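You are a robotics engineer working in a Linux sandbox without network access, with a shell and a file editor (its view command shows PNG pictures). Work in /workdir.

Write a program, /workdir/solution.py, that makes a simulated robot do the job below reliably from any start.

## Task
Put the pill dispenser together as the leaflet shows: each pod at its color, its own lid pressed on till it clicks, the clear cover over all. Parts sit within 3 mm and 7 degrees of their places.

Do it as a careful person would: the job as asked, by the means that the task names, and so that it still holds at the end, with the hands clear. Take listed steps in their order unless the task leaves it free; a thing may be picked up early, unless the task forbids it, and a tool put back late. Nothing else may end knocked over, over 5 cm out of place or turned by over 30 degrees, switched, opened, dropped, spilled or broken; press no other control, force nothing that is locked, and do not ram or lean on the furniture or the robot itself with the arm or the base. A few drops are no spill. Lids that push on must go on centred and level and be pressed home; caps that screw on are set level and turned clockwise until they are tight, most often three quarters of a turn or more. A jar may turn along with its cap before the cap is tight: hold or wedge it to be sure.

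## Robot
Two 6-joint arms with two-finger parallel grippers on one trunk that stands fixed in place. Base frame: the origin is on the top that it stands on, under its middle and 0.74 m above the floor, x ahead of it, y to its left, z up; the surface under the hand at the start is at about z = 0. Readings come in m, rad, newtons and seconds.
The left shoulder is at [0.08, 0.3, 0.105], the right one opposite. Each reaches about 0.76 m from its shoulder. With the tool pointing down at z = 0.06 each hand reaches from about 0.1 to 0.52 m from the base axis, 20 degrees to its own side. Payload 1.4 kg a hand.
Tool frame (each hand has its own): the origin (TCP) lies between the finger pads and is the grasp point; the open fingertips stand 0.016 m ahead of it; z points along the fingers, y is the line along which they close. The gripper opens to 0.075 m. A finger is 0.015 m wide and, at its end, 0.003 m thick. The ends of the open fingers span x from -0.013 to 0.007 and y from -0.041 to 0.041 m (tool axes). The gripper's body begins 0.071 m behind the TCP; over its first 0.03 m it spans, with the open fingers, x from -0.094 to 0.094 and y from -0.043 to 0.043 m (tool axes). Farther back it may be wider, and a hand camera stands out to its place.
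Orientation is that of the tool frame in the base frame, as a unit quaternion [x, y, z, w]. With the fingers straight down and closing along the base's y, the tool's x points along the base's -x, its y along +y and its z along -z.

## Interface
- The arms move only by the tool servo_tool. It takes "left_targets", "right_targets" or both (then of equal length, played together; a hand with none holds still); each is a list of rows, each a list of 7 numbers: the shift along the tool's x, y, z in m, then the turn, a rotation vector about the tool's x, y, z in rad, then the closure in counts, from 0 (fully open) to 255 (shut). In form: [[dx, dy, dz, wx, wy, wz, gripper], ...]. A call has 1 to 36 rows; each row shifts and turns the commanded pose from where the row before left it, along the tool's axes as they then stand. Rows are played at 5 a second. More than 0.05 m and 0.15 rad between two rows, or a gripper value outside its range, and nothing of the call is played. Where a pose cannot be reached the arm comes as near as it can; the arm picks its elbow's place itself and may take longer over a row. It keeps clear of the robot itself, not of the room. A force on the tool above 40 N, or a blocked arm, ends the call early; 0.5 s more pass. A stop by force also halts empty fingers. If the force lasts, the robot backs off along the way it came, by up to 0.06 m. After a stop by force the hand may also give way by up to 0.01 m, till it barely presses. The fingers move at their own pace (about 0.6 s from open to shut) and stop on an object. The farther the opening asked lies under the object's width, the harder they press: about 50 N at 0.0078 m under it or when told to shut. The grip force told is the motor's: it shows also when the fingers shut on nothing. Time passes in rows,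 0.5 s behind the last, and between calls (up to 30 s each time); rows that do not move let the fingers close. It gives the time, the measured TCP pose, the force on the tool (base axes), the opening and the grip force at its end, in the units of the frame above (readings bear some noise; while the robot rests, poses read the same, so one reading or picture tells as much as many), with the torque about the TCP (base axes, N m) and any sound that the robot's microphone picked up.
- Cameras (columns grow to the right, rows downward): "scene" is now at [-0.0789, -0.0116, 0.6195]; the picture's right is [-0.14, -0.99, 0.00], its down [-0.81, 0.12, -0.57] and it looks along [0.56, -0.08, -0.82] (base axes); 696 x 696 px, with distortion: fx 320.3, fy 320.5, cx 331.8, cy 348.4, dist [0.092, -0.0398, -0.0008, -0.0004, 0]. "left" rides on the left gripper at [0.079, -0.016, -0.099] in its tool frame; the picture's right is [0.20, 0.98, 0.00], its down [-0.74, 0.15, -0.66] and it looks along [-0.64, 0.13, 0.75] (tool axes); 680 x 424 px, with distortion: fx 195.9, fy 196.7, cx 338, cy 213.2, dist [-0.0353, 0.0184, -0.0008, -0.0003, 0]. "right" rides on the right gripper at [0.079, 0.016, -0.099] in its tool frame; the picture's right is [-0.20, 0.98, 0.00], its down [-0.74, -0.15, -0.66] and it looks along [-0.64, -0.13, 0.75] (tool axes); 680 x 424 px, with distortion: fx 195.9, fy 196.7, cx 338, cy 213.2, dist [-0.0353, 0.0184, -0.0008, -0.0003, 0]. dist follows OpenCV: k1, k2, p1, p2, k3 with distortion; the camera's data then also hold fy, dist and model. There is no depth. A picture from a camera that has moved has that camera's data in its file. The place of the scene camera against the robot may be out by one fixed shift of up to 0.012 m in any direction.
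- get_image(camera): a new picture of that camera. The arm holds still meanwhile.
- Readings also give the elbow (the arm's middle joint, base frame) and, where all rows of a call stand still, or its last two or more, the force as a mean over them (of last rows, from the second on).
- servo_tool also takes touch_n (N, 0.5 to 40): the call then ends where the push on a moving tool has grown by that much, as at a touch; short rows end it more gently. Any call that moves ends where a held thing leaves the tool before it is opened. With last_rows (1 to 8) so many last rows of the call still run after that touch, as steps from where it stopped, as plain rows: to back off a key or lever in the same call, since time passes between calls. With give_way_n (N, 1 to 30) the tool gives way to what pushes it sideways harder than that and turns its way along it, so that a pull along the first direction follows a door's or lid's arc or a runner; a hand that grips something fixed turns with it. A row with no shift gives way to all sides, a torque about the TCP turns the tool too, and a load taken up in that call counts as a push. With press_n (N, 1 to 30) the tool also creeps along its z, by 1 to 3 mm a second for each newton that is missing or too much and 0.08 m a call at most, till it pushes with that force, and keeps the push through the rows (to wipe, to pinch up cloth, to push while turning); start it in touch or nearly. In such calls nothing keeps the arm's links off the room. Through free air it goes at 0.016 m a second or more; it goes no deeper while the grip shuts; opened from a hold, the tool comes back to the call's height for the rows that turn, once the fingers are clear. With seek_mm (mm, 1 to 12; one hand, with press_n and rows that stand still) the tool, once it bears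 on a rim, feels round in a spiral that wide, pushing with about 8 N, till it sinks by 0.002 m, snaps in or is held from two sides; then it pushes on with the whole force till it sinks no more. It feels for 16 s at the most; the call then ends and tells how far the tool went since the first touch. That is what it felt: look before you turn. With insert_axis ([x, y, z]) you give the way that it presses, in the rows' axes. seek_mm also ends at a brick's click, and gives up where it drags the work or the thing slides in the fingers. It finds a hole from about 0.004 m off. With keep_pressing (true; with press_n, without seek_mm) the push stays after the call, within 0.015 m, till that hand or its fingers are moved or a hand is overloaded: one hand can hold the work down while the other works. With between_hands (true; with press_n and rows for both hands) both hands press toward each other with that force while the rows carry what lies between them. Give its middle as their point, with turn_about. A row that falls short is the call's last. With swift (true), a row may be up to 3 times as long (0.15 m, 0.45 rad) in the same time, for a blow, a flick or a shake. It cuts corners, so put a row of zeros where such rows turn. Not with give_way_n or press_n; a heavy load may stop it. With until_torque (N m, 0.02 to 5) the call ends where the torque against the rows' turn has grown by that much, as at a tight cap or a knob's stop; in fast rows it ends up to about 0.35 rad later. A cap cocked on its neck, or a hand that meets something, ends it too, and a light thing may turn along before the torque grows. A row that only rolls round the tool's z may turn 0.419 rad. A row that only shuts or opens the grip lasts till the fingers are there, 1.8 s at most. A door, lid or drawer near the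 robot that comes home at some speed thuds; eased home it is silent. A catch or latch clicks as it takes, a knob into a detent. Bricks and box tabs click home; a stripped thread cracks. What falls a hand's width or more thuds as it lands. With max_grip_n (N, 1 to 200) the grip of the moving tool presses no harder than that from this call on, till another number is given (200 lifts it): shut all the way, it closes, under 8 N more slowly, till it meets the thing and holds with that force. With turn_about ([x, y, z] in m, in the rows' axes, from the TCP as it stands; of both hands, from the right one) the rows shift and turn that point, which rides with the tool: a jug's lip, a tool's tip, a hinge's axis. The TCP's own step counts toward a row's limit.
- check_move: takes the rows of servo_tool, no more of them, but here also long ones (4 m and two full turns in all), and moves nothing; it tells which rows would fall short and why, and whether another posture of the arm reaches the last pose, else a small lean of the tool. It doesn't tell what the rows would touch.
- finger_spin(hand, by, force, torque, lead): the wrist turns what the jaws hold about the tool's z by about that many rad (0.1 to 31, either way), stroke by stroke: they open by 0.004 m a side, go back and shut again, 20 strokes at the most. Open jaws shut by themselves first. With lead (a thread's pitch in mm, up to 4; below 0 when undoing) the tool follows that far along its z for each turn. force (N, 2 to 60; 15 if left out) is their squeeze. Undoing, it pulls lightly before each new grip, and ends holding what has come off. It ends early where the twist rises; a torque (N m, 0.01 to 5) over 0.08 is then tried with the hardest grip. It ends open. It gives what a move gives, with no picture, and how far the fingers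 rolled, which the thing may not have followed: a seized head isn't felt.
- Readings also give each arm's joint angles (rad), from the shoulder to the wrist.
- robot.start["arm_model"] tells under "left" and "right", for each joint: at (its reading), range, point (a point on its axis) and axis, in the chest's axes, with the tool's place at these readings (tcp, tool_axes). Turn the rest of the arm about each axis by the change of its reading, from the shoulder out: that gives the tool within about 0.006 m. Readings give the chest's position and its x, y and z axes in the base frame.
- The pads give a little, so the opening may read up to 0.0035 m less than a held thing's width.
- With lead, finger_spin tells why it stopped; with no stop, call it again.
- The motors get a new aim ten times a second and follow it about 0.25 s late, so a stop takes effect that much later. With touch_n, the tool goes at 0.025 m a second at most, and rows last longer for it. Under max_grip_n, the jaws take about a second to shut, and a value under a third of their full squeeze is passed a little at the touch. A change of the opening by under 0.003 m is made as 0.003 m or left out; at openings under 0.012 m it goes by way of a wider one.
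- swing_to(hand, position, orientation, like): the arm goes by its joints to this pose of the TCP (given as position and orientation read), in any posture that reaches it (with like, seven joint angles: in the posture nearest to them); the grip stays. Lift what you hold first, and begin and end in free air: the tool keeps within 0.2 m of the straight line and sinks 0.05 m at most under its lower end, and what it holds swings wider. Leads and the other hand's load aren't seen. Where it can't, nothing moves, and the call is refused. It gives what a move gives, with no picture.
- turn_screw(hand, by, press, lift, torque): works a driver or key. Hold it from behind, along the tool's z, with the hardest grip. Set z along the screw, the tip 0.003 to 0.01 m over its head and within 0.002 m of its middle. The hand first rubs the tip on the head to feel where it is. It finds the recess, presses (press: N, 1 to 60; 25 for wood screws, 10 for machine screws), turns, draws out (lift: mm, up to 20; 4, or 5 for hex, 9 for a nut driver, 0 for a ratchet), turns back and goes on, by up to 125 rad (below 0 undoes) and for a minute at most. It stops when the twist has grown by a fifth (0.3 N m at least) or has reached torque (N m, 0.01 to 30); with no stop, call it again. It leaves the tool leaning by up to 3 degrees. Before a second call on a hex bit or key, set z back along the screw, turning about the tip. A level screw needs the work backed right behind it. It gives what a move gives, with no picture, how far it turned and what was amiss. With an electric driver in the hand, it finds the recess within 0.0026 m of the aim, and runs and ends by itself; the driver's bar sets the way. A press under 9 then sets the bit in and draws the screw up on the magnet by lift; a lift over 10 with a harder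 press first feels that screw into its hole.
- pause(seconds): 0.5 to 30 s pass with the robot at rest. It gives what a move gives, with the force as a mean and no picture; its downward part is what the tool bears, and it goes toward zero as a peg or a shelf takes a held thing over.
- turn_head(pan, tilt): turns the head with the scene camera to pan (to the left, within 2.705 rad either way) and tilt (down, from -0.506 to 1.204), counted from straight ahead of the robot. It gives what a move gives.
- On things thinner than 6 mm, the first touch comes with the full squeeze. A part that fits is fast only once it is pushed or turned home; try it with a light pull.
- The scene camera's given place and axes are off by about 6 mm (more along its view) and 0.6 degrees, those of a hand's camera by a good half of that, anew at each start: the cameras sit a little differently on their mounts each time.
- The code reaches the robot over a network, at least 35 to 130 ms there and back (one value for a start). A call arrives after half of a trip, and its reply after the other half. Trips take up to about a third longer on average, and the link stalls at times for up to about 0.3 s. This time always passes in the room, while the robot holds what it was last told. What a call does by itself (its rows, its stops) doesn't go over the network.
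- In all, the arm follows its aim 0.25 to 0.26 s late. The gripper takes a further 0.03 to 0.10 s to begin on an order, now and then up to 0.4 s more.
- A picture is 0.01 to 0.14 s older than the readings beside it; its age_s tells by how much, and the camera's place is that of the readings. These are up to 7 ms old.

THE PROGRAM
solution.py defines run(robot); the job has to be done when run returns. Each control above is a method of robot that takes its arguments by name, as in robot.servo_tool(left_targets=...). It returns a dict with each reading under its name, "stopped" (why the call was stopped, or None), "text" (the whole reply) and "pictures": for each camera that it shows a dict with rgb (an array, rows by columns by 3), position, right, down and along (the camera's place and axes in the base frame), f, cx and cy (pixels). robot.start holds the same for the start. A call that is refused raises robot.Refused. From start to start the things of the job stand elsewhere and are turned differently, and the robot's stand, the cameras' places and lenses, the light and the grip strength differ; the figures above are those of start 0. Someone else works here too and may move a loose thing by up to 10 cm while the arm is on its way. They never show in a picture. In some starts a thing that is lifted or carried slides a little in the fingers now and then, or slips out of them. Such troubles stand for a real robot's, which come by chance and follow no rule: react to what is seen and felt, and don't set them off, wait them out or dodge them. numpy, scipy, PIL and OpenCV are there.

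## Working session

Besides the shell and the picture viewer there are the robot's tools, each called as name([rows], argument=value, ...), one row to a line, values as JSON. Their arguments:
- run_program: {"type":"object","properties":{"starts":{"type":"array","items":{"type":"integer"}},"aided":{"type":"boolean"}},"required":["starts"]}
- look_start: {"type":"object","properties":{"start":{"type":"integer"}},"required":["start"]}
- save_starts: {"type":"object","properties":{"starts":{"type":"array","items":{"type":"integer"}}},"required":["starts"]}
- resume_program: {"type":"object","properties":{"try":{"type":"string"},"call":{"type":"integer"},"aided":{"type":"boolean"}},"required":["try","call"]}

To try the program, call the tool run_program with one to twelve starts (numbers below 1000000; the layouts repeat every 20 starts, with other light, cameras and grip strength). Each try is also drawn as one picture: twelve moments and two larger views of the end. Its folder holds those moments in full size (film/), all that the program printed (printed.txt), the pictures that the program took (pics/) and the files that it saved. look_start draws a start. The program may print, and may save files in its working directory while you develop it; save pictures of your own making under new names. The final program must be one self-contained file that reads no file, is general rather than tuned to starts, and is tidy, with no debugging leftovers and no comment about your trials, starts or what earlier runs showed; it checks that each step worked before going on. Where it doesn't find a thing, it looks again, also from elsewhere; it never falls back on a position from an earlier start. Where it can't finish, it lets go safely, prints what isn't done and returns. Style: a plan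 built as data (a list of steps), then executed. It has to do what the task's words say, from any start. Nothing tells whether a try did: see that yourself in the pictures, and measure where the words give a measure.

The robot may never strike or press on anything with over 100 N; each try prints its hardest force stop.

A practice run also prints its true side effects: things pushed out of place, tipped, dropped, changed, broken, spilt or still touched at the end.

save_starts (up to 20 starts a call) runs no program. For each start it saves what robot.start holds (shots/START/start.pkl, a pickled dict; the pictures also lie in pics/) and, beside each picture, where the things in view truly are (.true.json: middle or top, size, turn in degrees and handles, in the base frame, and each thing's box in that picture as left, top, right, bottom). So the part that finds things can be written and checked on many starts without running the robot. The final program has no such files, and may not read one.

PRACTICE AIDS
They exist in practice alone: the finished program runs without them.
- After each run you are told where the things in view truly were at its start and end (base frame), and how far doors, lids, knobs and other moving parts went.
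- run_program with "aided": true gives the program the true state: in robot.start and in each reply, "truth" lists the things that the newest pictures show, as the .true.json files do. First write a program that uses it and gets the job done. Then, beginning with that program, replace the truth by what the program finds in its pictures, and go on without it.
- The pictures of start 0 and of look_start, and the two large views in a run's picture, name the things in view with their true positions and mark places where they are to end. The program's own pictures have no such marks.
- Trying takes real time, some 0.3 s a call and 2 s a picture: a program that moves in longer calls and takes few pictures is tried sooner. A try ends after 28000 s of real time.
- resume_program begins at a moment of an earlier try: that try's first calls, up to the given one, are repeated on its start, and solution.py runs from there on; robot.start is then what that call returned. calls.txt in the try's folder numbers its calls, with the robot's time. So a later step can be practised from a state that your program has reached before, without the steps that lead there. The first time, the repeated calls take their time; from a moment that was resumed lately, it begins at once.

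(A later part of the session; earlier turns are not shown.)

run_program(starts=[100,101,102,103,104,105,106,107,108,109], aided=false)

```text
start 100: the program ran to its end; ended at 782 s after 556 calls; force stops 0; side effects: none; picture: runs/030_start100/film.png
truly, at the start (base frame, m): red pill pod middle [0.357, 0.209, 0.014], turned -82.0 degrees; orange pill pod middle [0.133, 0.107, 0.008], turned 87.0 degrees; yellow pill pod middle [0.447, 0.215, 0.014], turned -83.0 degrees; green pill pod middle [0.308, 0.271, 0.014], turned -88.0 degrees; teal pill pod middle [0.419, 0.154, 0.014], turned -167.0 degrees; blue pill pod middle [0.208, 0.225, 0.014], turned -63.0 degrees; purple pill pod middle [0.362, 0.144, 0.014], turned -84.0 degrees; dispenser cover middle [0.46, -0.034, 0.02], turned -86.0 degrees; red pod lid middle [0.314, -0.298, 0.005], turned -122.0 degrees; orange pod lid middle [0.44, -0.217, 0.005], turned 7.0 degrees; yellow pod lid middle [0.388, -0.225, 0.005], turned -92.0 degrees; green pod lid middle [0.46, -0.297, 0.005], turned -51.0 degrees; teal pod lid middle [0.237, -0.173, 0.005], turned 8.0 degrees; blue pod lid middle [0.393, -0.29, 0.005], turned -83.0 degrees; purple pod lid middle [0.38, -0.376, 0.005], turned 15.0 degrees; pill pod holder middle [0.335, -0.043, 0.01], turned -86.0 degrees
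truly, at the end (base frame, m): red pill pod middle [0.333, 0.06, 0.026], turned -86.0 degrees; orange pill pod middle [0.336, 0.027, 0.026], turned 94.0 degrees; yellow pill pod middle [0.337, -0.009, 0.026], turned -86.0 degrees; green pill pod middle [0.34, -0.043, 0.026], turned -86.0 degrees; teal pill pod middle [0.343, -0.077, 0.026], turned 94.0 degrees; blue pill pod middle [0.345, -0.113, 0.026], turned -86.0 degrees; purple pill pod middle [0.347, -0.146, 0.026], turned -86.0 degrees; dispenser cover middle [0.341, -0.044, 0.032], turned -86.0 degrees; red pod lid middle [0.333, 0.06, 0.039], turned -86.0 degrees; orange pod lid middle [0.336, 0.027, 0.039], turned -86.0 degrees; yellow pod lid middle [0.337, -0.009, 0.039], turned -86.0 degrees; green pod lid middle [0.34, -0.043, 0.039], turned -86.0 degrees; teal pod lid middle [0.343, -0.077, 0.039], turned -86.0 degrees; blue pod lid middle [0.345, -0.113, 0.039], turned -86.0 degrees; purple pod lid middle [0.347, -0.146, 0.039], turned -86.0 degrees; coral towel middle [0.371, -0.577, 0.015], its own corners [[0.323, -0.467, 0.0], [0.292, -0.577, 0.0], [0.28, -0.698, 0.001], [0.356, -0.484, 0.036]], 29% lying open
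The pill dispenser is assembled.

start 101: the program ran to its end; ended at 867 s after 619 calls; force stops 0; side effects: none; picture: runs/030_start101/film.png
truly, at the start (base frame, m): red pill pod middle [0.412, 0.186, 0.01], turned -98.0 degrees; orange pill pod middle [0.229, 0.126, 0.008], turned -133.0 degrees; yellow pill pod middle [0.5, 0.167, 0.01], turned -99.0 degrees; green pill pod middle [0.378, 0.304, 0.009], turned -56.0 degrees; teal pill pod middle [0.468, 0.114, 0.01], turned 27.0 degrees; blue pill pod middle [0.273, 0.191, 0.01], turned 70.0 degrees; purple pill pod middle [0.398, 0.122, 0.01], turned -100.0 degrees; dispenser cover middle [0.443, -0.076, 0.016], turned -102.0 degrees; red pod lid middle [0.22, -0.285, 0.002], turned -105.0 degrees; orange pod lid middle [0.4, -0.273, 0.002], turned -83.0 degrees; yellow pod lid middle [0.341, -0.233, 0.002], turned 97.0 degrees; green pod lid middle [0.407, -0.373, 0.002], turned 49.0 degrees; teal pod lid middle [0.128, -0.165, -0.004], turned -93.0 degrees; blue pod lid middle [0.308, -0.303, 0.002], turned -99.0 degrees; purple pod lid middle [0.273, -0.367, 0.002], turned 152.0 degrees; pill pod board middle [0.36, -0.059, -0.007], turned -102.0 degrees
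truly, at the end (base frame, m): red pill pod middle [0.348, 0.049, 0.022], turned -102.0 degrees; orange pill pod middle [0.34, 0.016, 0.022], turned 78.0 degrees; yellow pill pod middle [0.332, -0.018, 0.022], turned -102.0 degrees; green pill pod middle [0.325, -0.052, 0.022], turned -102.0 degrees; teal pill pod middle [0.318, -0.086, 0.022], turned -103.0 degrees; blue pill pod middle [0.311, -0.12, 0.022], turned 78.0 degrees; purple pill pod middle [0.304, -0.154, 0.022], turned -102.0 degrees; dispenser cover middle [0.325, -0.053, 0.028], turned -102.0 degrees; red pod lid middle [0.348, 0.049, 0.036], turned -102.0 degrees; orange pod lid middle [0.34, 0.016, 0.036], turned -102.0 degrees; yellow pod lid middle [0.332, -0.018, 0.036], turned -102.0 degrees; green pod lid middle [0.325, -0.052, 0.036], turned -102.0 degrees; teal pod lid middle [0.318, -0.086, 0.036], turned -103.0 degrees; blue pod lid middle [0.311, -0.12, 0.036], turned -102.0 degrees; purple pod lid middle [0.304, -0.154, 0.036], turned -102.0 degrees; coral towel middle [0.208, -0.573, 0.012], its own corners [[0.192, -0.454, -0.004], [0.131, -0.552, -0.003], [0.087, -0.664, -0.002], [0.219, -0.48, 0.033]], 29% lying open
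teal lid: the fingers did not close on it squarely
The pill dispenser is assembled.

start 102: the program ran to its end; ended at 693 s after 501 calls; force stops 0; side effects: none; picture: runs/030_start102/film.png
truly, at the start (base frame, m): red pill pod middle [0.32, 0.212, 0.02], turned 50.0 degrees; orange pill pod middle [0.189, 0.034, 0.02], turned 35.0 degrees; yellow pill pod middle [0.392, 0.203, 0.02], turned -75.0 degrees; green pill pod middle [0.246, 0.237, 0.02], turned -80.0 degrees; teal pill pod middle [0.422, 0.136, 0.02], turned -139.0 degrees; blue pill pod middle [0.194, 0.161, 0.02], turned -161.0 degrees; purple pill pod middle [0.318, 0.12, 0.02], turned -76.0 degrees; dispenser cover middle [0.441, -0.042, 0.026], turned -78.0 degrees; red pod lid middle [0.324, -0.324, 0.011], turned -81.0 degrees; orange pod lid middle [0.486, -0.222, 0.011], turned -73.0 degrees; yellow pod lid middle [0.398, -0.241, 0.011], turned -84.0 degrees; green pod lid middle [0.525, -0.284, 0.011], turned -12.0 degrees; teal pod lid middle [0.26, -0.285, 0.011], turned 132.0 degrees; blue pod lid middle [0.404, -0.323, 0.011], turned -148.0 degrees; purple pod lid middle [0.367, -0.414, 0.011], turned 126.0 degrees; pill pod holder middle [0.318, -0.069, 0.016], turned -78.0 degrees
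truly, at the end (base frame, m): red pill pod middle [0.301, 0.033, 0.032], turned 103.0 degrees; orange pill pod middle [0.309, -0.001, 0.032], turned 103.0 degrees; yellow pill pod middle [0.317, -0.035, 0.032], turned -77.0 degrees; green pill pod middle [0.324, -0.069, 0.032], turned -78.0 degrees; teal pill pod middle [0.332, -0.103, 0.032], turned 102.0 degrees; blue pill pod middle [0.339, -0.136, 0.032], turned -77.0 degrees; purple pill pod middle [0.346, -0.17, 0.032], turned -77.0 degrees; dispenser cover middle [0.324, -0.07, 0.038], turned -77.0 degrees; red pod lid middle [0.301, 0.033, 0.045], turned -77.0 degrees; orange pod lid middle [0.309, -0.001, 0.045], turned -77.0 degrees; yellow pod lid middle [0.317, -0.035, 0.045], turned -77.0 degrees; green pod lid middle [0.324, -0.069, 0.045], turned -78.0 degrees; teal pod lid middle [0.332, -0.103, 0.045], turned -77.0 degrees; blue pod lid middle [0.339, -0.136, 0.045], turned -77.0 degrees; purple pod lid middle [0.346, -0.17, 0.045], turned -77.0 degrees; coral towel middle [0.432, -0.592, 0.021], its own corners [[0.369, -0.49, 0.006], [0.354, -0.604, 0.006], [0.36, -0.725, 0.007], [0.404, -0.502, 0.042]], 29% lying open
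The pill dispenser is assembled.

start 103: the program ran to its end; ended at 848 s after 595 calls; force stops 0; side effects: none; picture: runs/030_start103/film.png
truly, at the start (base frame, m): red pill pod middle [0.319, 0.173, 0.018], turned -125.0 degrees; orange pill pod middle [0.123, 0.061, 0.012], turned -26.0 degrees; yellow pill pod middle [0.407, 0.214, 0.018], turned -71.0 degrees; green pill pod middle [0.291, 0.25, 0.018], turned -95.0 degrees; teal pill pod middle [0.433, 0.129, 0.018], turned -34.0 degrees; blue pill pod middle [0.212, 0.201, 0.018], turned 114.0 degrees; purple pill pod middle [0.329, 0.117, 0.018], turned -91.0 degrees; dispenser cover middle [0.422, -0.046, 0.024], turned -107.0 degrees; red pod lid middle [0.233, -0.31, 0.01], turned 145.0 degrees; orange pod lid middle [0.404, -0.232, 0.01], turned 73.0 degrees; yellow pod lid middle [0.301, -0.256, 0.01], turned 76.0 degrees; green pod lid middle [0.391, -0.354, 0.01], turned -28.0 degrees; teal pod lid middle [0.162, -0.171, 0.009], turned -27.0 degrees; blue pod lid middle [0.308, -0.317, 0.01], turned -90.0 degrees; purple pod lid middle [0.271, -0.389, 0.01], turned 80.0 degrees; pill pod board middle [0.32, -0.067, 0.001], turned -93.0 degrees
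truly, at the end (base frame, m): red pill pod middle [0.29, 0.038, 0.03], turned 87.0 degrees; orange pill pod middle [0.288, 0.003, 0.03], turned -93.0 degrees; yellow pill pod middle [0.287, -0.032, 0.03], turned -93.0 degrees; green pill pod middle [0.285, -0.065, 0.03], turned -93.0 degrees; teal pill pod middle [0.283, -0.101, 0.03], turned -93.0 degrees; blue pill pod middle [0.282, -0.136, 0.03], turned 87.0 degrees; purple pill pod middle [0.28, -0.17, 0.03], turned -93.0 degrees; dispenser cover middle [0.285, -0.066, 0.036], turned -93.0 degrees; red pod lid middle [0.29, 0.038, 0.044], turned -93.0 degrees; orange pod lid middle [0.288, 0.003, 0.044], turned -93.0 degrees; yellow pod lid middle [0.287, -0.032, 0.044], turned -93.0 degrees; green pod lid middle [0.285, -0.065, 0.044], turned -93.0 degrees; teal pod lid middle [0.283, -0.101, 0.044], turned -93.0 degrees; blue pod lid middle [0.282, -0.136, 0.044], turned -93.0 degrees; purple pod lid middle [0.28, -0.17, 0.044], turned -92.0 degrees; coral towel middle [0.251, -0.6, 0.02], its own corners [[0.216, -0.485, 0.004], [0.172, -0.59, 0.004], [0.146, -0.708, 0.005], [0.247, -0.505, 0.041]], 29% lying open
red lid: it has shifted in the fingers
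orange lid: it has shifted in the fingers
The pill dispenser is assembled.

start 104: the program ran to its end; ended at 850 s after 631 calls; force stops 0; side effects: none; picture: runs/030_start104/film.png
truly, at the start (base frame, m): red pill pod middle [0.331, 0.157, 0.013], turned 101.0 degrees; orange pill pod middle [0.242, 0.047, 0.013], turned -77.0 degrees; yellow pill pod middle [0.418, 0.196, 0.013], turned 35.0 degrees; green pill pod middle [0.244, 0.229, 0.013], turned -2.0 degrees; teal pill pod middle [0.428, 0.063, 0.013], turned 132.0 degrees; blue pill pod middle [0.156, 0.08, 0.01], turned -148.0 degrees; purple pill pod middle [0.327, 0.073, 0.013], turned -83.0 degrees; dispenser cover middle [0.429, -0.103, 0.019], turned -85.0 degrees; red pod lid middle [0.278, -0.368, 0.005], turned -88.0 degrees; orange pod lid middle [0.451, -0.286, 0.005], turned -80.0 degrees; yellow pod lid middle [0.362, -0.295, 0.005], turned -91.0 degrees; green pod lid middle [0.426, -0.38, 0.005], turned -177.0 degrees; teal pod lid middle [0.191, -0.221, 0.002], turned -11.0 degrees; blue pod lid middle [0.37, -0.38, 0.005], turned 30.0 degrees; purple pod lid middle [0.343, -0.468, 0.004], turned 120.0 degrees; pill pod board middle [0.344, -0.111, -0.004], turned -85.0 degrees
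truly, at the end (base frame, m): red pill pod middle [0.3, -0.011, 0.025], turned 95.0 degrees; orange pill pod middle [0.303, -0.046, 0.025], turned -85.0 degrees; yellow pill pod middle [0.306, -0.08, 0.025], turned -85.0 degrees; green pill pod middle [0.309, -0.115, 0.025], turned -84.0 degrees; teal pill pod middle [0.313, -0.149, 0.025], turned 96.0 degrees; blue pill pod middle [0.315, -0.183, 0.025], turned 95.0 degrees; purple pill pod middle [0.319, -0.219, 0.025], turned -85.0 degrees; dispenser cover middle [0.309, -0.116, 0.031], turned -84.0 degrees; red pod lid middle [0.3, -0.011, 0.039], turned -85.0 degrees; orange pod lid middle [0.303, -0.046, 0.039], turned -85.0 degrees; yellow pod lid middle [0.306, -0.08, 0.039], turned -85.0 degrees; green pod lid middle [0.309, -0.115, 0.039], turned -84.0 degrees; teal pod lid middle [0.313, -0.149, 0.039], turned -84.0 degrees; blue pod lid middle [0.315, -0.183, 0.039], turned -85.0 degrees; purple pod lid middle [0.319, -0.219, 0.039], turned -84.0 degrees; coral towel middle [0.353, -0.647, 0.015], its own corners [[0.302, -0.539, -0.001], [0.274, -0.65, 0.0], [0.265, -0.77, 0.001], [0.335, -0.555, 0.036]], 29% lying open
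The pill dispenser is assembled.

start 105: the program ran to its end; ended at 738 s after 545 calls; force stops 0; side effects: none; picture: runs/030_start105/film.png
truly, at the start (base frame, m): red pill pod middle [0.33, 0.261, 0.016], turned 96.0 degrees; orange pill pod middle [0.097, 0.073, 0.01], turned 11.0 degrees; yellow pill pod middle [0.383, 0.311, 0.016], turned 130.0 degrees; green pill pod middle [0.272, 0.34, 0.016], turned -109.0 degrees; teal pill pod middle [0.418, 0.213, 0.016], turned -71.0 degrees; blue pill pod middle [0.196, 0.215, 0.016], turned -174.0 degrees; purple pill pod middle [0.33, 0.192, 0.016], turned -75.0 degrees; dispenser cover middle [0.455, 0.032, 0.022], turned -77.0 degrees; red pod lid middle [0.342, -0.252, 0.007], turned -80.0 degrees; orange pod lid middle [0.511, -0.172, 0.007], turned 85.0 degrees; yellow pod lid middle [0.428, -0.167, 0.007], turned -29.0 degrees; green pod lid middle [0.522, -0.234, 0.007], turned -164.0 degrees; teal pod lid middle [0.238, -0.206, 0.001], turned 8.0 degrees; blue pod lid middle [0.43, -0.231, 0.007], turned -74.0 degrees; purple pod lid middle [0.401, -0.305, 0.007], turned -82.0 degrees; coral towel middle [0.454, -0.518, 0.017], its own corners [[0.389, -0.417, 0.001], [0.376, -0.531, 0.002], [0.383, -0.652, 0.003], [0.424, -0.429, 0.038]], 29% lying open
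truly, at the end (base frame, m): red pill pod middle [0.314, 0.107, 0.028], turned 103.0 degrees; orange pill pod middle [0.322, 0.072, 0.028], turned -77.0 degrees; yellow pill pod middle [0.33, 0.039, 0.028], turned 103.0 degrees; green pill pod middle [0.338, 0.005, 0.028], turned 103.0 degrees; teal pill pod middle [0.347, -0.029, 0.028], turned -77.0 degrees; blue pill pod middle [0.354, -0.063, 0.028], turned 104.0 degrees; purple pill pod middle [0.362, -0.096, 0.028], turned -77.0 degrees; dispenser cover middle [0.339, 0.003, 0.034], turned -77.0 degrees; red pod lid middle [0.314, 0.107, 0.041], turned -77.0 degrees; orange pod lid middle [0.322, 0.072, 0.041], turned -77.0 degrees; yellow pod lid middle [0.33, 0.039, 0.041], turned -77.0 degrees; green pod lid middle [0.338, 0.005, 0.041], turned -77.0 degrees; teal pod lid middle [0.347, -0.029, 0.041], turned -77.0 degrees; blue pod lid middle [0.354, -0.063, 0.041], turned -76.0 degrees; purple pod lid middle [0.362, -0.096, 0.041], turned -77.0 degrees; coral towel middle [0.454, -0.518, 0.017], its own corners [[0.389, -0.417, 0.001], [0.376, -0.531, 0.002], [0.383, -0.652, 0.003], [0.424, -0.429, 0.038]], 29% lying open
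The pill dispenser is assembled.

start 106: the program ran to its end; ended at 673 s after 492 calls; force stops 0; side effects: none; picture: runs/030_start106/film.png
truly, at the start (base frame, m): red pill pod middle [0.299, 0.128, 0.011], turned -80.0 degrees; orange pill pod middle [0.223, 0.06, 0.011], turned -140.0 degrees; yellow pill pod middle [0.382, 0.199, 0.011], turned 166.0 degrees; green pill pod middle [0.268, 0.209, 0.011], turned -83.0 degrees; teal pill pod middle [0.422, 0.103, 0.011], turned -75.0 degrees; blue pill pod middle [0.124, 0.072, 0.005], turned 127.0 degrees; purple pill pod middle [0.333, 0.088, 0.011], turned -79.0 degrees; dispenser cover middle [0.447, -0.081, 0.017], turned -81.0 degrees; red pod lid middle [0.315, -0.356, 0.002], turned -84.0 degrees; orange pod lid middle [0.482, -0.262, 0.002], turned -76.0 degrees; yellow pod lid middle [0.393, -0.277, 0.002], turned -87.0 degrees; green pod lid middle [0.471, -0.334, 0.002], turned -177.0 degrees; teal pod lid middle [0.22, -0.268, -0.001], turned -119.0 degrees; blue pod lid middle [0.404, -0.341, 0.002], turned -78.0 degrees; purple pod lid middle [0.362, -0.447, 0.002], turned -156.0 degrees; pill pod holder middle [0.323, -0.101, 0.007], turned -81.0 degrees
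truly, at the end (base frame, m): red pill pod middle [0.312, 0.002, 0.023], turned -80.0 degrees; orange pill pod middle [0.318, -0.032, 0.023], turned -81.0 degrees; yellow pill pod middle [0.323, -0.067, 0.023], turned 99.0 degrees; green pill pod middle [0.329, -0.101, 0.023], turned -81.0 degrees; teal pill pod middle [0.335, -0.135, 0.023], turned -81.0 degrees; blue pill pod middle [0.34, -0.169, 0.023], turned 100.0 degrees; purple pill pod middle [0.345, -0.204, 0.023], turned -81.0 degrees; dispenser cover middle [0.328, -0.102, 0.029], turned -81.0 degrees; red pod lid middle [0.312, 0.002, 0.036], turned -80.0 degrees; orange pod lid middle [0.318, -0.032, 0.036], turned -80.0 degrees; yellow pod lid middle [0.323, -0.067, 0.036], turned -80.0 degrees; green pod lid middle [0.329, -0.101, 0.036], turned -81.0 degrees; teal pod lid middle [0.335, -0.135, 0.036], turned -80.0 degrees; blue pod lid middle [0.34, -0.169, 0.036], turned -80.0 degrees; purple pod lid middle [0.345, -0.204, 0.036], turned -80.0 degrees; coral towel middle [0.408, -0.629, 0.012], its own corners [[0.35, -0.524, -0.004], [0.329, -0.637, -0.003], [0.329, -0.758, -0.002], [0.384, -0.538, 0.033]], 29% lying open
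The pill dispenser is assembled.

start 107: the program ran to its end; ended at 743 s after 583 calls; force stops 0; side effects: none; picture: runs/030_start107/film.png
truly, at the start (base frame, m): red pill pod middle [0.3, 0.299, 0.011], turned 94.0 degrees; orange pill pod middle [0.119, 0.185, 0.005], turned -14.0 degrees; yellow pill pod middle [0.385, 0.318, 0.011], turned -144.0 degrees; green pill pod middle [0.229, 0.324, 0.011], turned -59.0 degrees; teal pill pod middle [0.39, 0.233, 0.011], turned -77.0 degrees; blue pill pod middle [0.17, 0.282, 0.011], turned 3.0 degrees; purple pill pod middle [0.301, 0.222, 0.011], turned -81.0 degrees; dispenser cover middle [0.387, 0.063, 0.017], turned 96.0 degrees; red pod lid middle [0.245, -0.227, 0.002], turned -146.0 degrees; orange pod lid middle [0.411, -0.144, 0.002], turned -109.0 degrees; yellow pod lid middle [0.328, -0.155, 0.002], turned 176.0 degrees; green pod lid middle [0.452, -0.239, 0.002], turned 80.0 degrees; teal pod lid middle [0.098, -0.153, -0.004], turned 179.0 degrees; blue pod lid middle [0.387, -0.223, 0.002], turned -163.0 degrees; purple pod lid middle [0.315, -0.279, 0.002], turned -88.0 degrees; coral towel middle [0.344, -0.498, 0.012], its own corners [[0.29, -0.39, -0.003], [0.265, -0.502, -0.003], [0.259, -0.622, -0.002], [0.324, -0.405, 0.033]], 29% lying open
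truly, at the end (base frame, m): red pill pod middle [0.275, 0.139, 0.023], turned 97.0 degrees; orange pill pod middle [0.28, 0.104, 0.023], turned -83.0 degrees; yellow pill pod middle [0.283, 0.069, 0.023], turned 97.0 degrees; green pill pod middle [0.287, 0.034, 0.023], turned -83.0 degrees; teal pill pod middle [0.292, 0.001, 0.023], turned -84.0 degrees; blue pill pod middle [0.296, -0.035, 0.023], turned 97.0 degrees; purple pill pod middle [0.3, -0.069, 0.023], turned -83.0 degrees; dispenser cover middle [0.288, 0.035, 0.029], turned 96.0 degrees; red pod lid middle [0.275, 0.139, 0.036], turned -83.0 degrees; orange pod lid middle [0.28, 0.104, 0.036], turned -83.0 degrees; yellow pod lid middle [0.283, 0.069, 0.036], turned -83.0 degrees; green pod lid middle [0.287, 0.034, 0.036], turned -83.0 degrees; teal pod lid middle [0.292, 0.001, 0.036], turned -84.0 degrees; blue pod lid middle [0.296, -0.035, 0.036], turned -83.0 degrees; purple pod lid middle [0.3, -0.069, 0.036], turned -83.0 degrees; coral towel middle [0.344, -0.498, 0.012], its own corners [[0.29, -0.39, -0.003], [0.265, -0.502, -0.003], [0.259, -0.622, -0.002], [0.324, -0.405, 0.033]], 29% lying open
The pill dispenser is assembled.

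start 108: the program ran to its end; ended at 745 s after 533 calls; force stops 0; side effects: none; picture: runs/030_start108/film.png
truly, at the start (base frame, m): red pill pod middle [0.309, 0.571, 0.014], turned 88.0 degrees; orange pill pod middle [0.169, 0.405, 0.014], turned 157.0 degrees; yellow pill pod middle [0.403, 0.548, 0.014], turned 173.0 degrees; green pill pod middle [0.238, 0.592, 0.014], turned 68.0 degrees; teal pill pod middle [0.389, 0.483, 0.014], turned -146.0 degrees; blue pill pod middle [0.004, 0.481, 0.008], turned -164.0 degrees; purple pill pod middle [0.307, 0.481, 0.014], turned -148.0 degrees; dispenser cover middle [0.429, 0.262, 0.02], turned 84.0 degrees; red pod lid middle [0.243, 0.02, 0.006], turned -89.0 degrees; orange pod lid middle [0.397, 0.074, 0.006], turned -47.0 degrees; yellow pod lid middle [0.309, 0.099, 0.006], turned -120.0 degrees; green pod lid middle [0.419, -0.008, 0.006], turned 173.0 degrees; teal pod lid middle [0.193, 0.075, 0.006], turned 2.0 degrees; blue pod lid middle [0.321, 0.012, 0.006], turned -71.0 degrees; purple pod lid middle [0.292, -0.042, 0.006], turned -91.0 degrees; coral towel middle [0.309, -0.262, 0.016], its own corners [[0.262, -0.151, 0.0], [0.23, -0.261, 0.001], [0.218, -0.382, 0.002], [0.295, -0.169, 0.037]], 29% lying open
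truly, at the end (base frame, m): red pill pod middle [0.275, 0.377, 0.026], turned 94.0 degrees; orange pill pod middle [0.278, 0.343, 0.026], turned 94.0 degrees; yellow pill pod middle [0.279, 0.308, 0.026], turned 94.0 degrees; green pill pod middle [0.282, 0.272, 0.026], turned 94.0 degrees; teal pill pod middle [0.284, 0.239, 0.026], turned -86.0 degrees; blue pill pod middle [0.287, 0.204, 0.026], turned -86.0 degrees; purple pill pod middle [0.288, 0.17, 0.026], turned 94.0 degrees; dispenser cover middle [0.282, 0.272, 0.032], turned 93.0 degrees; red pod lid middle [0.275, 0.377, 0.04], turned -86.0 degrees; orange pod lid middle [0.278, 0.343, 0.04], turned -87.0 degrees; yellow pod lid middle [0.279, 0.308, 0.04], turned -86.0 degrees; green pod lid middle [0.282, 0.272, 0.04], turned -86.0 degrees; teal pod lid middle [0.284, 0.239, 0.04], turned -87.0 degrees; blue pod lid middle [0.287, 0.204, 0.04], turned -87.0 degrees; purple pod lid middle [0.288, 0.17, 0.04], turned -87.0 degrees; pill pod holder middle [0.277, 0.273, 0.01], turned -86.0 degrees
The pill dispenser is assembled.

start 109: the program ran to its end; ended at 802 s after 564 calls; force stops 0; side effects: none; picture: runs/030_start109/film.png
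truly, at the start (base frame, m): red pill pod middle [0.348, 0.327, 0.017], turned 120.0 degrees; orange pill pod middle [0.23, 0.191, 0.017], turned -90.0 degrees; yellow pill pod middle [0.404, 0.27, 0.017], turned -82.0 degrees; green pill pod middle [0.253, 0.34, 0.017], turned 162.0 degrees; teal pill pod middle [0.41, 0.205, 0.017], turned -79.0 degrees; blue pill pod middle [0.158, 0.287, 0.016], turned 153.0 degrees; purple pill pod middle [0.351, 0.221, 0.017], turned -88.0 degrees; dispenser cover middle [0.419, 0.021, 0.023], turned -85.0 degrees; red pod lid middle [0.25, -0.244, 0.008], turned -148.0 degrees; orange pod lid middle [0.417, -0.146, 0.008], turned -130.0 degrees; yellow pod lid middle [0.349, -0.171, 0.008], turned -91.0 degrees; green pod lid middle [0.414, -0.23, 0.008], turned 159.0 degrees; teal pod lid middle [0.068, -0.097, 0.002], turned 82.0 degrees; blue pod lid middle [0.355, -0.235, 0.008], turned -82.0 degrees; purple pod lid middle [0.299, -0.326, 0.008], turned 105.0 degrees; coral towel middle [0.335, -0.523, 0.018], its own corners [[0.286, -0.413, 0.002], [0.256, -0.524, 0.003], [0.246, -0.644, 0.004], [0.319, -0.43, 0.039]], 29% lying open
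truly, at the end (base frame, m): red pill pod middle [0.291, 0.115, 0.029], turned 94.0 degrees; orange pill pod middle [0.294, 0.081, 0.029], turned -86.0 degrees; yellow pill pod middle [0.297, 0.045, 0.029], turned -85.0 degrees; green pill pod middle [0.299, 0.011, 0.029], turned 95.0 degrees; teal pill pod middle [0.303, -0.023, 0.029], turned -85.0 degrees; blue pill pod middle [0.306, -0.059, 0.029], turned 95.0 degrees; purple pill pod middle [0.308, -0.093, 0.029], turned -85.0 degrees; dispenser cover middle [0.3, 0.01, 0.035], turned -86.0 degrees; red pod lid middle [0.291, 0.115, 0.042], turned -86.0 degrees; orange pod lid middle [0.294, 0.081, 0.042], turned -86.0 degrees; yellow pod lid middle [0.297, 0.045, 0.042], turned -85.0 degrees; green pod lid middle [0.299, 0.011, 0.042], turned -85.0 degrees; teal pod lid middle [0.303, -0.023, 0.042], turned -85.0 degrees; blue pod lid middle [0.306, -0.059, 0.042], turned -85.0 degrees; purple pod lid middle [0.308, -0.093, 0.042], turned -86.0 degrees; coral towel middle [0.335, -0.523, 0.018], its own corners [[0.286, -0.413, 0.002], [0.256, -0.524, 0.003], [0.246, -0.644, 0.004], [0.319, -0.43, 0.039]], 29% lying open
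blue pod: the fingers did not close on it squarely
The pill dispenser is assembled.
```

View /workdir/runs/030_start108/film.png

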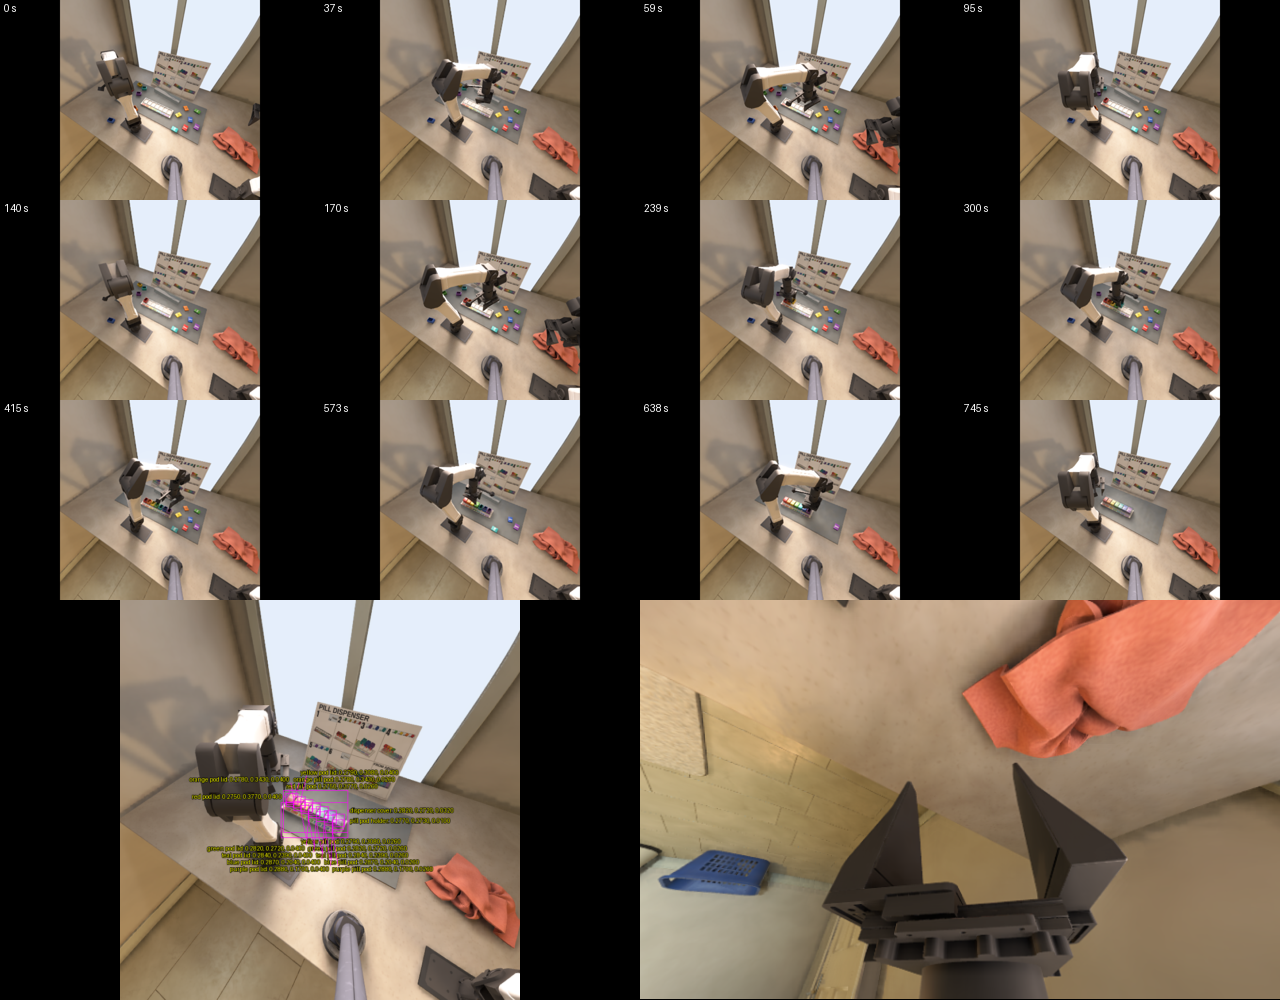

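```bash
cd /workdir && cmp solution.py final_029.py && echo same; for d in runs/029_start1* runs/030_start1*; do echo "== $d"; cat $d/printed.txt; done
```

```text
same
== runs/029_start110
The pill dispenser is assembled.
== runs/029_start111
red lid: it has shifted in the fingers
teal lid: it does not click
The pill dispenser is assembled.
== runs/029_start112
The pill dispenser is assembled.
== runs/029_start113
The pill dispenser is assembled.
== runs/029_start114
The pill dispenser is assembled.
== runs/029_start115
orange lid: stopped in row 5 (left hand): the held thing left the tool; the commanded pose is now the measured one
teal lid: it has shifted in the fingers
The pill dispenser is assembled.
== runs/029_start116
cover: it is no longer where it was
The pill dispenser is assembled.
== runs/029_start117
The pill dispenser is assembled.
== runs/029_start118
The pill dispenser is assembled.
== runs/029_start119
The pill dispenser is assembled.
== runs/030_start100
The pill dispenser is assembled.
== runs/030_start101
teal lid: the fingers did not close on it squarely
The pill dispenser is assembled.
== runs/030_start102
The pill dispenser is assembled.
== runs/030_start103
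red lid: it has shifted in the fingers
orange lid: it has shifted in the fingers
The pill dispenser is assembled.
== runs/030_start104
The pill dispenser is assembled.
== runs/030_start105
The pill dispenser is assembled.
== runs/030_start106
The pill dispenser is assembled.
== runs/030_start107
The pill dispenser is assembled.
== runs/030_start108
The pill dispenser is assembled.
== runs/030_start109
blue pod: the fingers did not close on it squarely
The pill dispenser is assembled.
```

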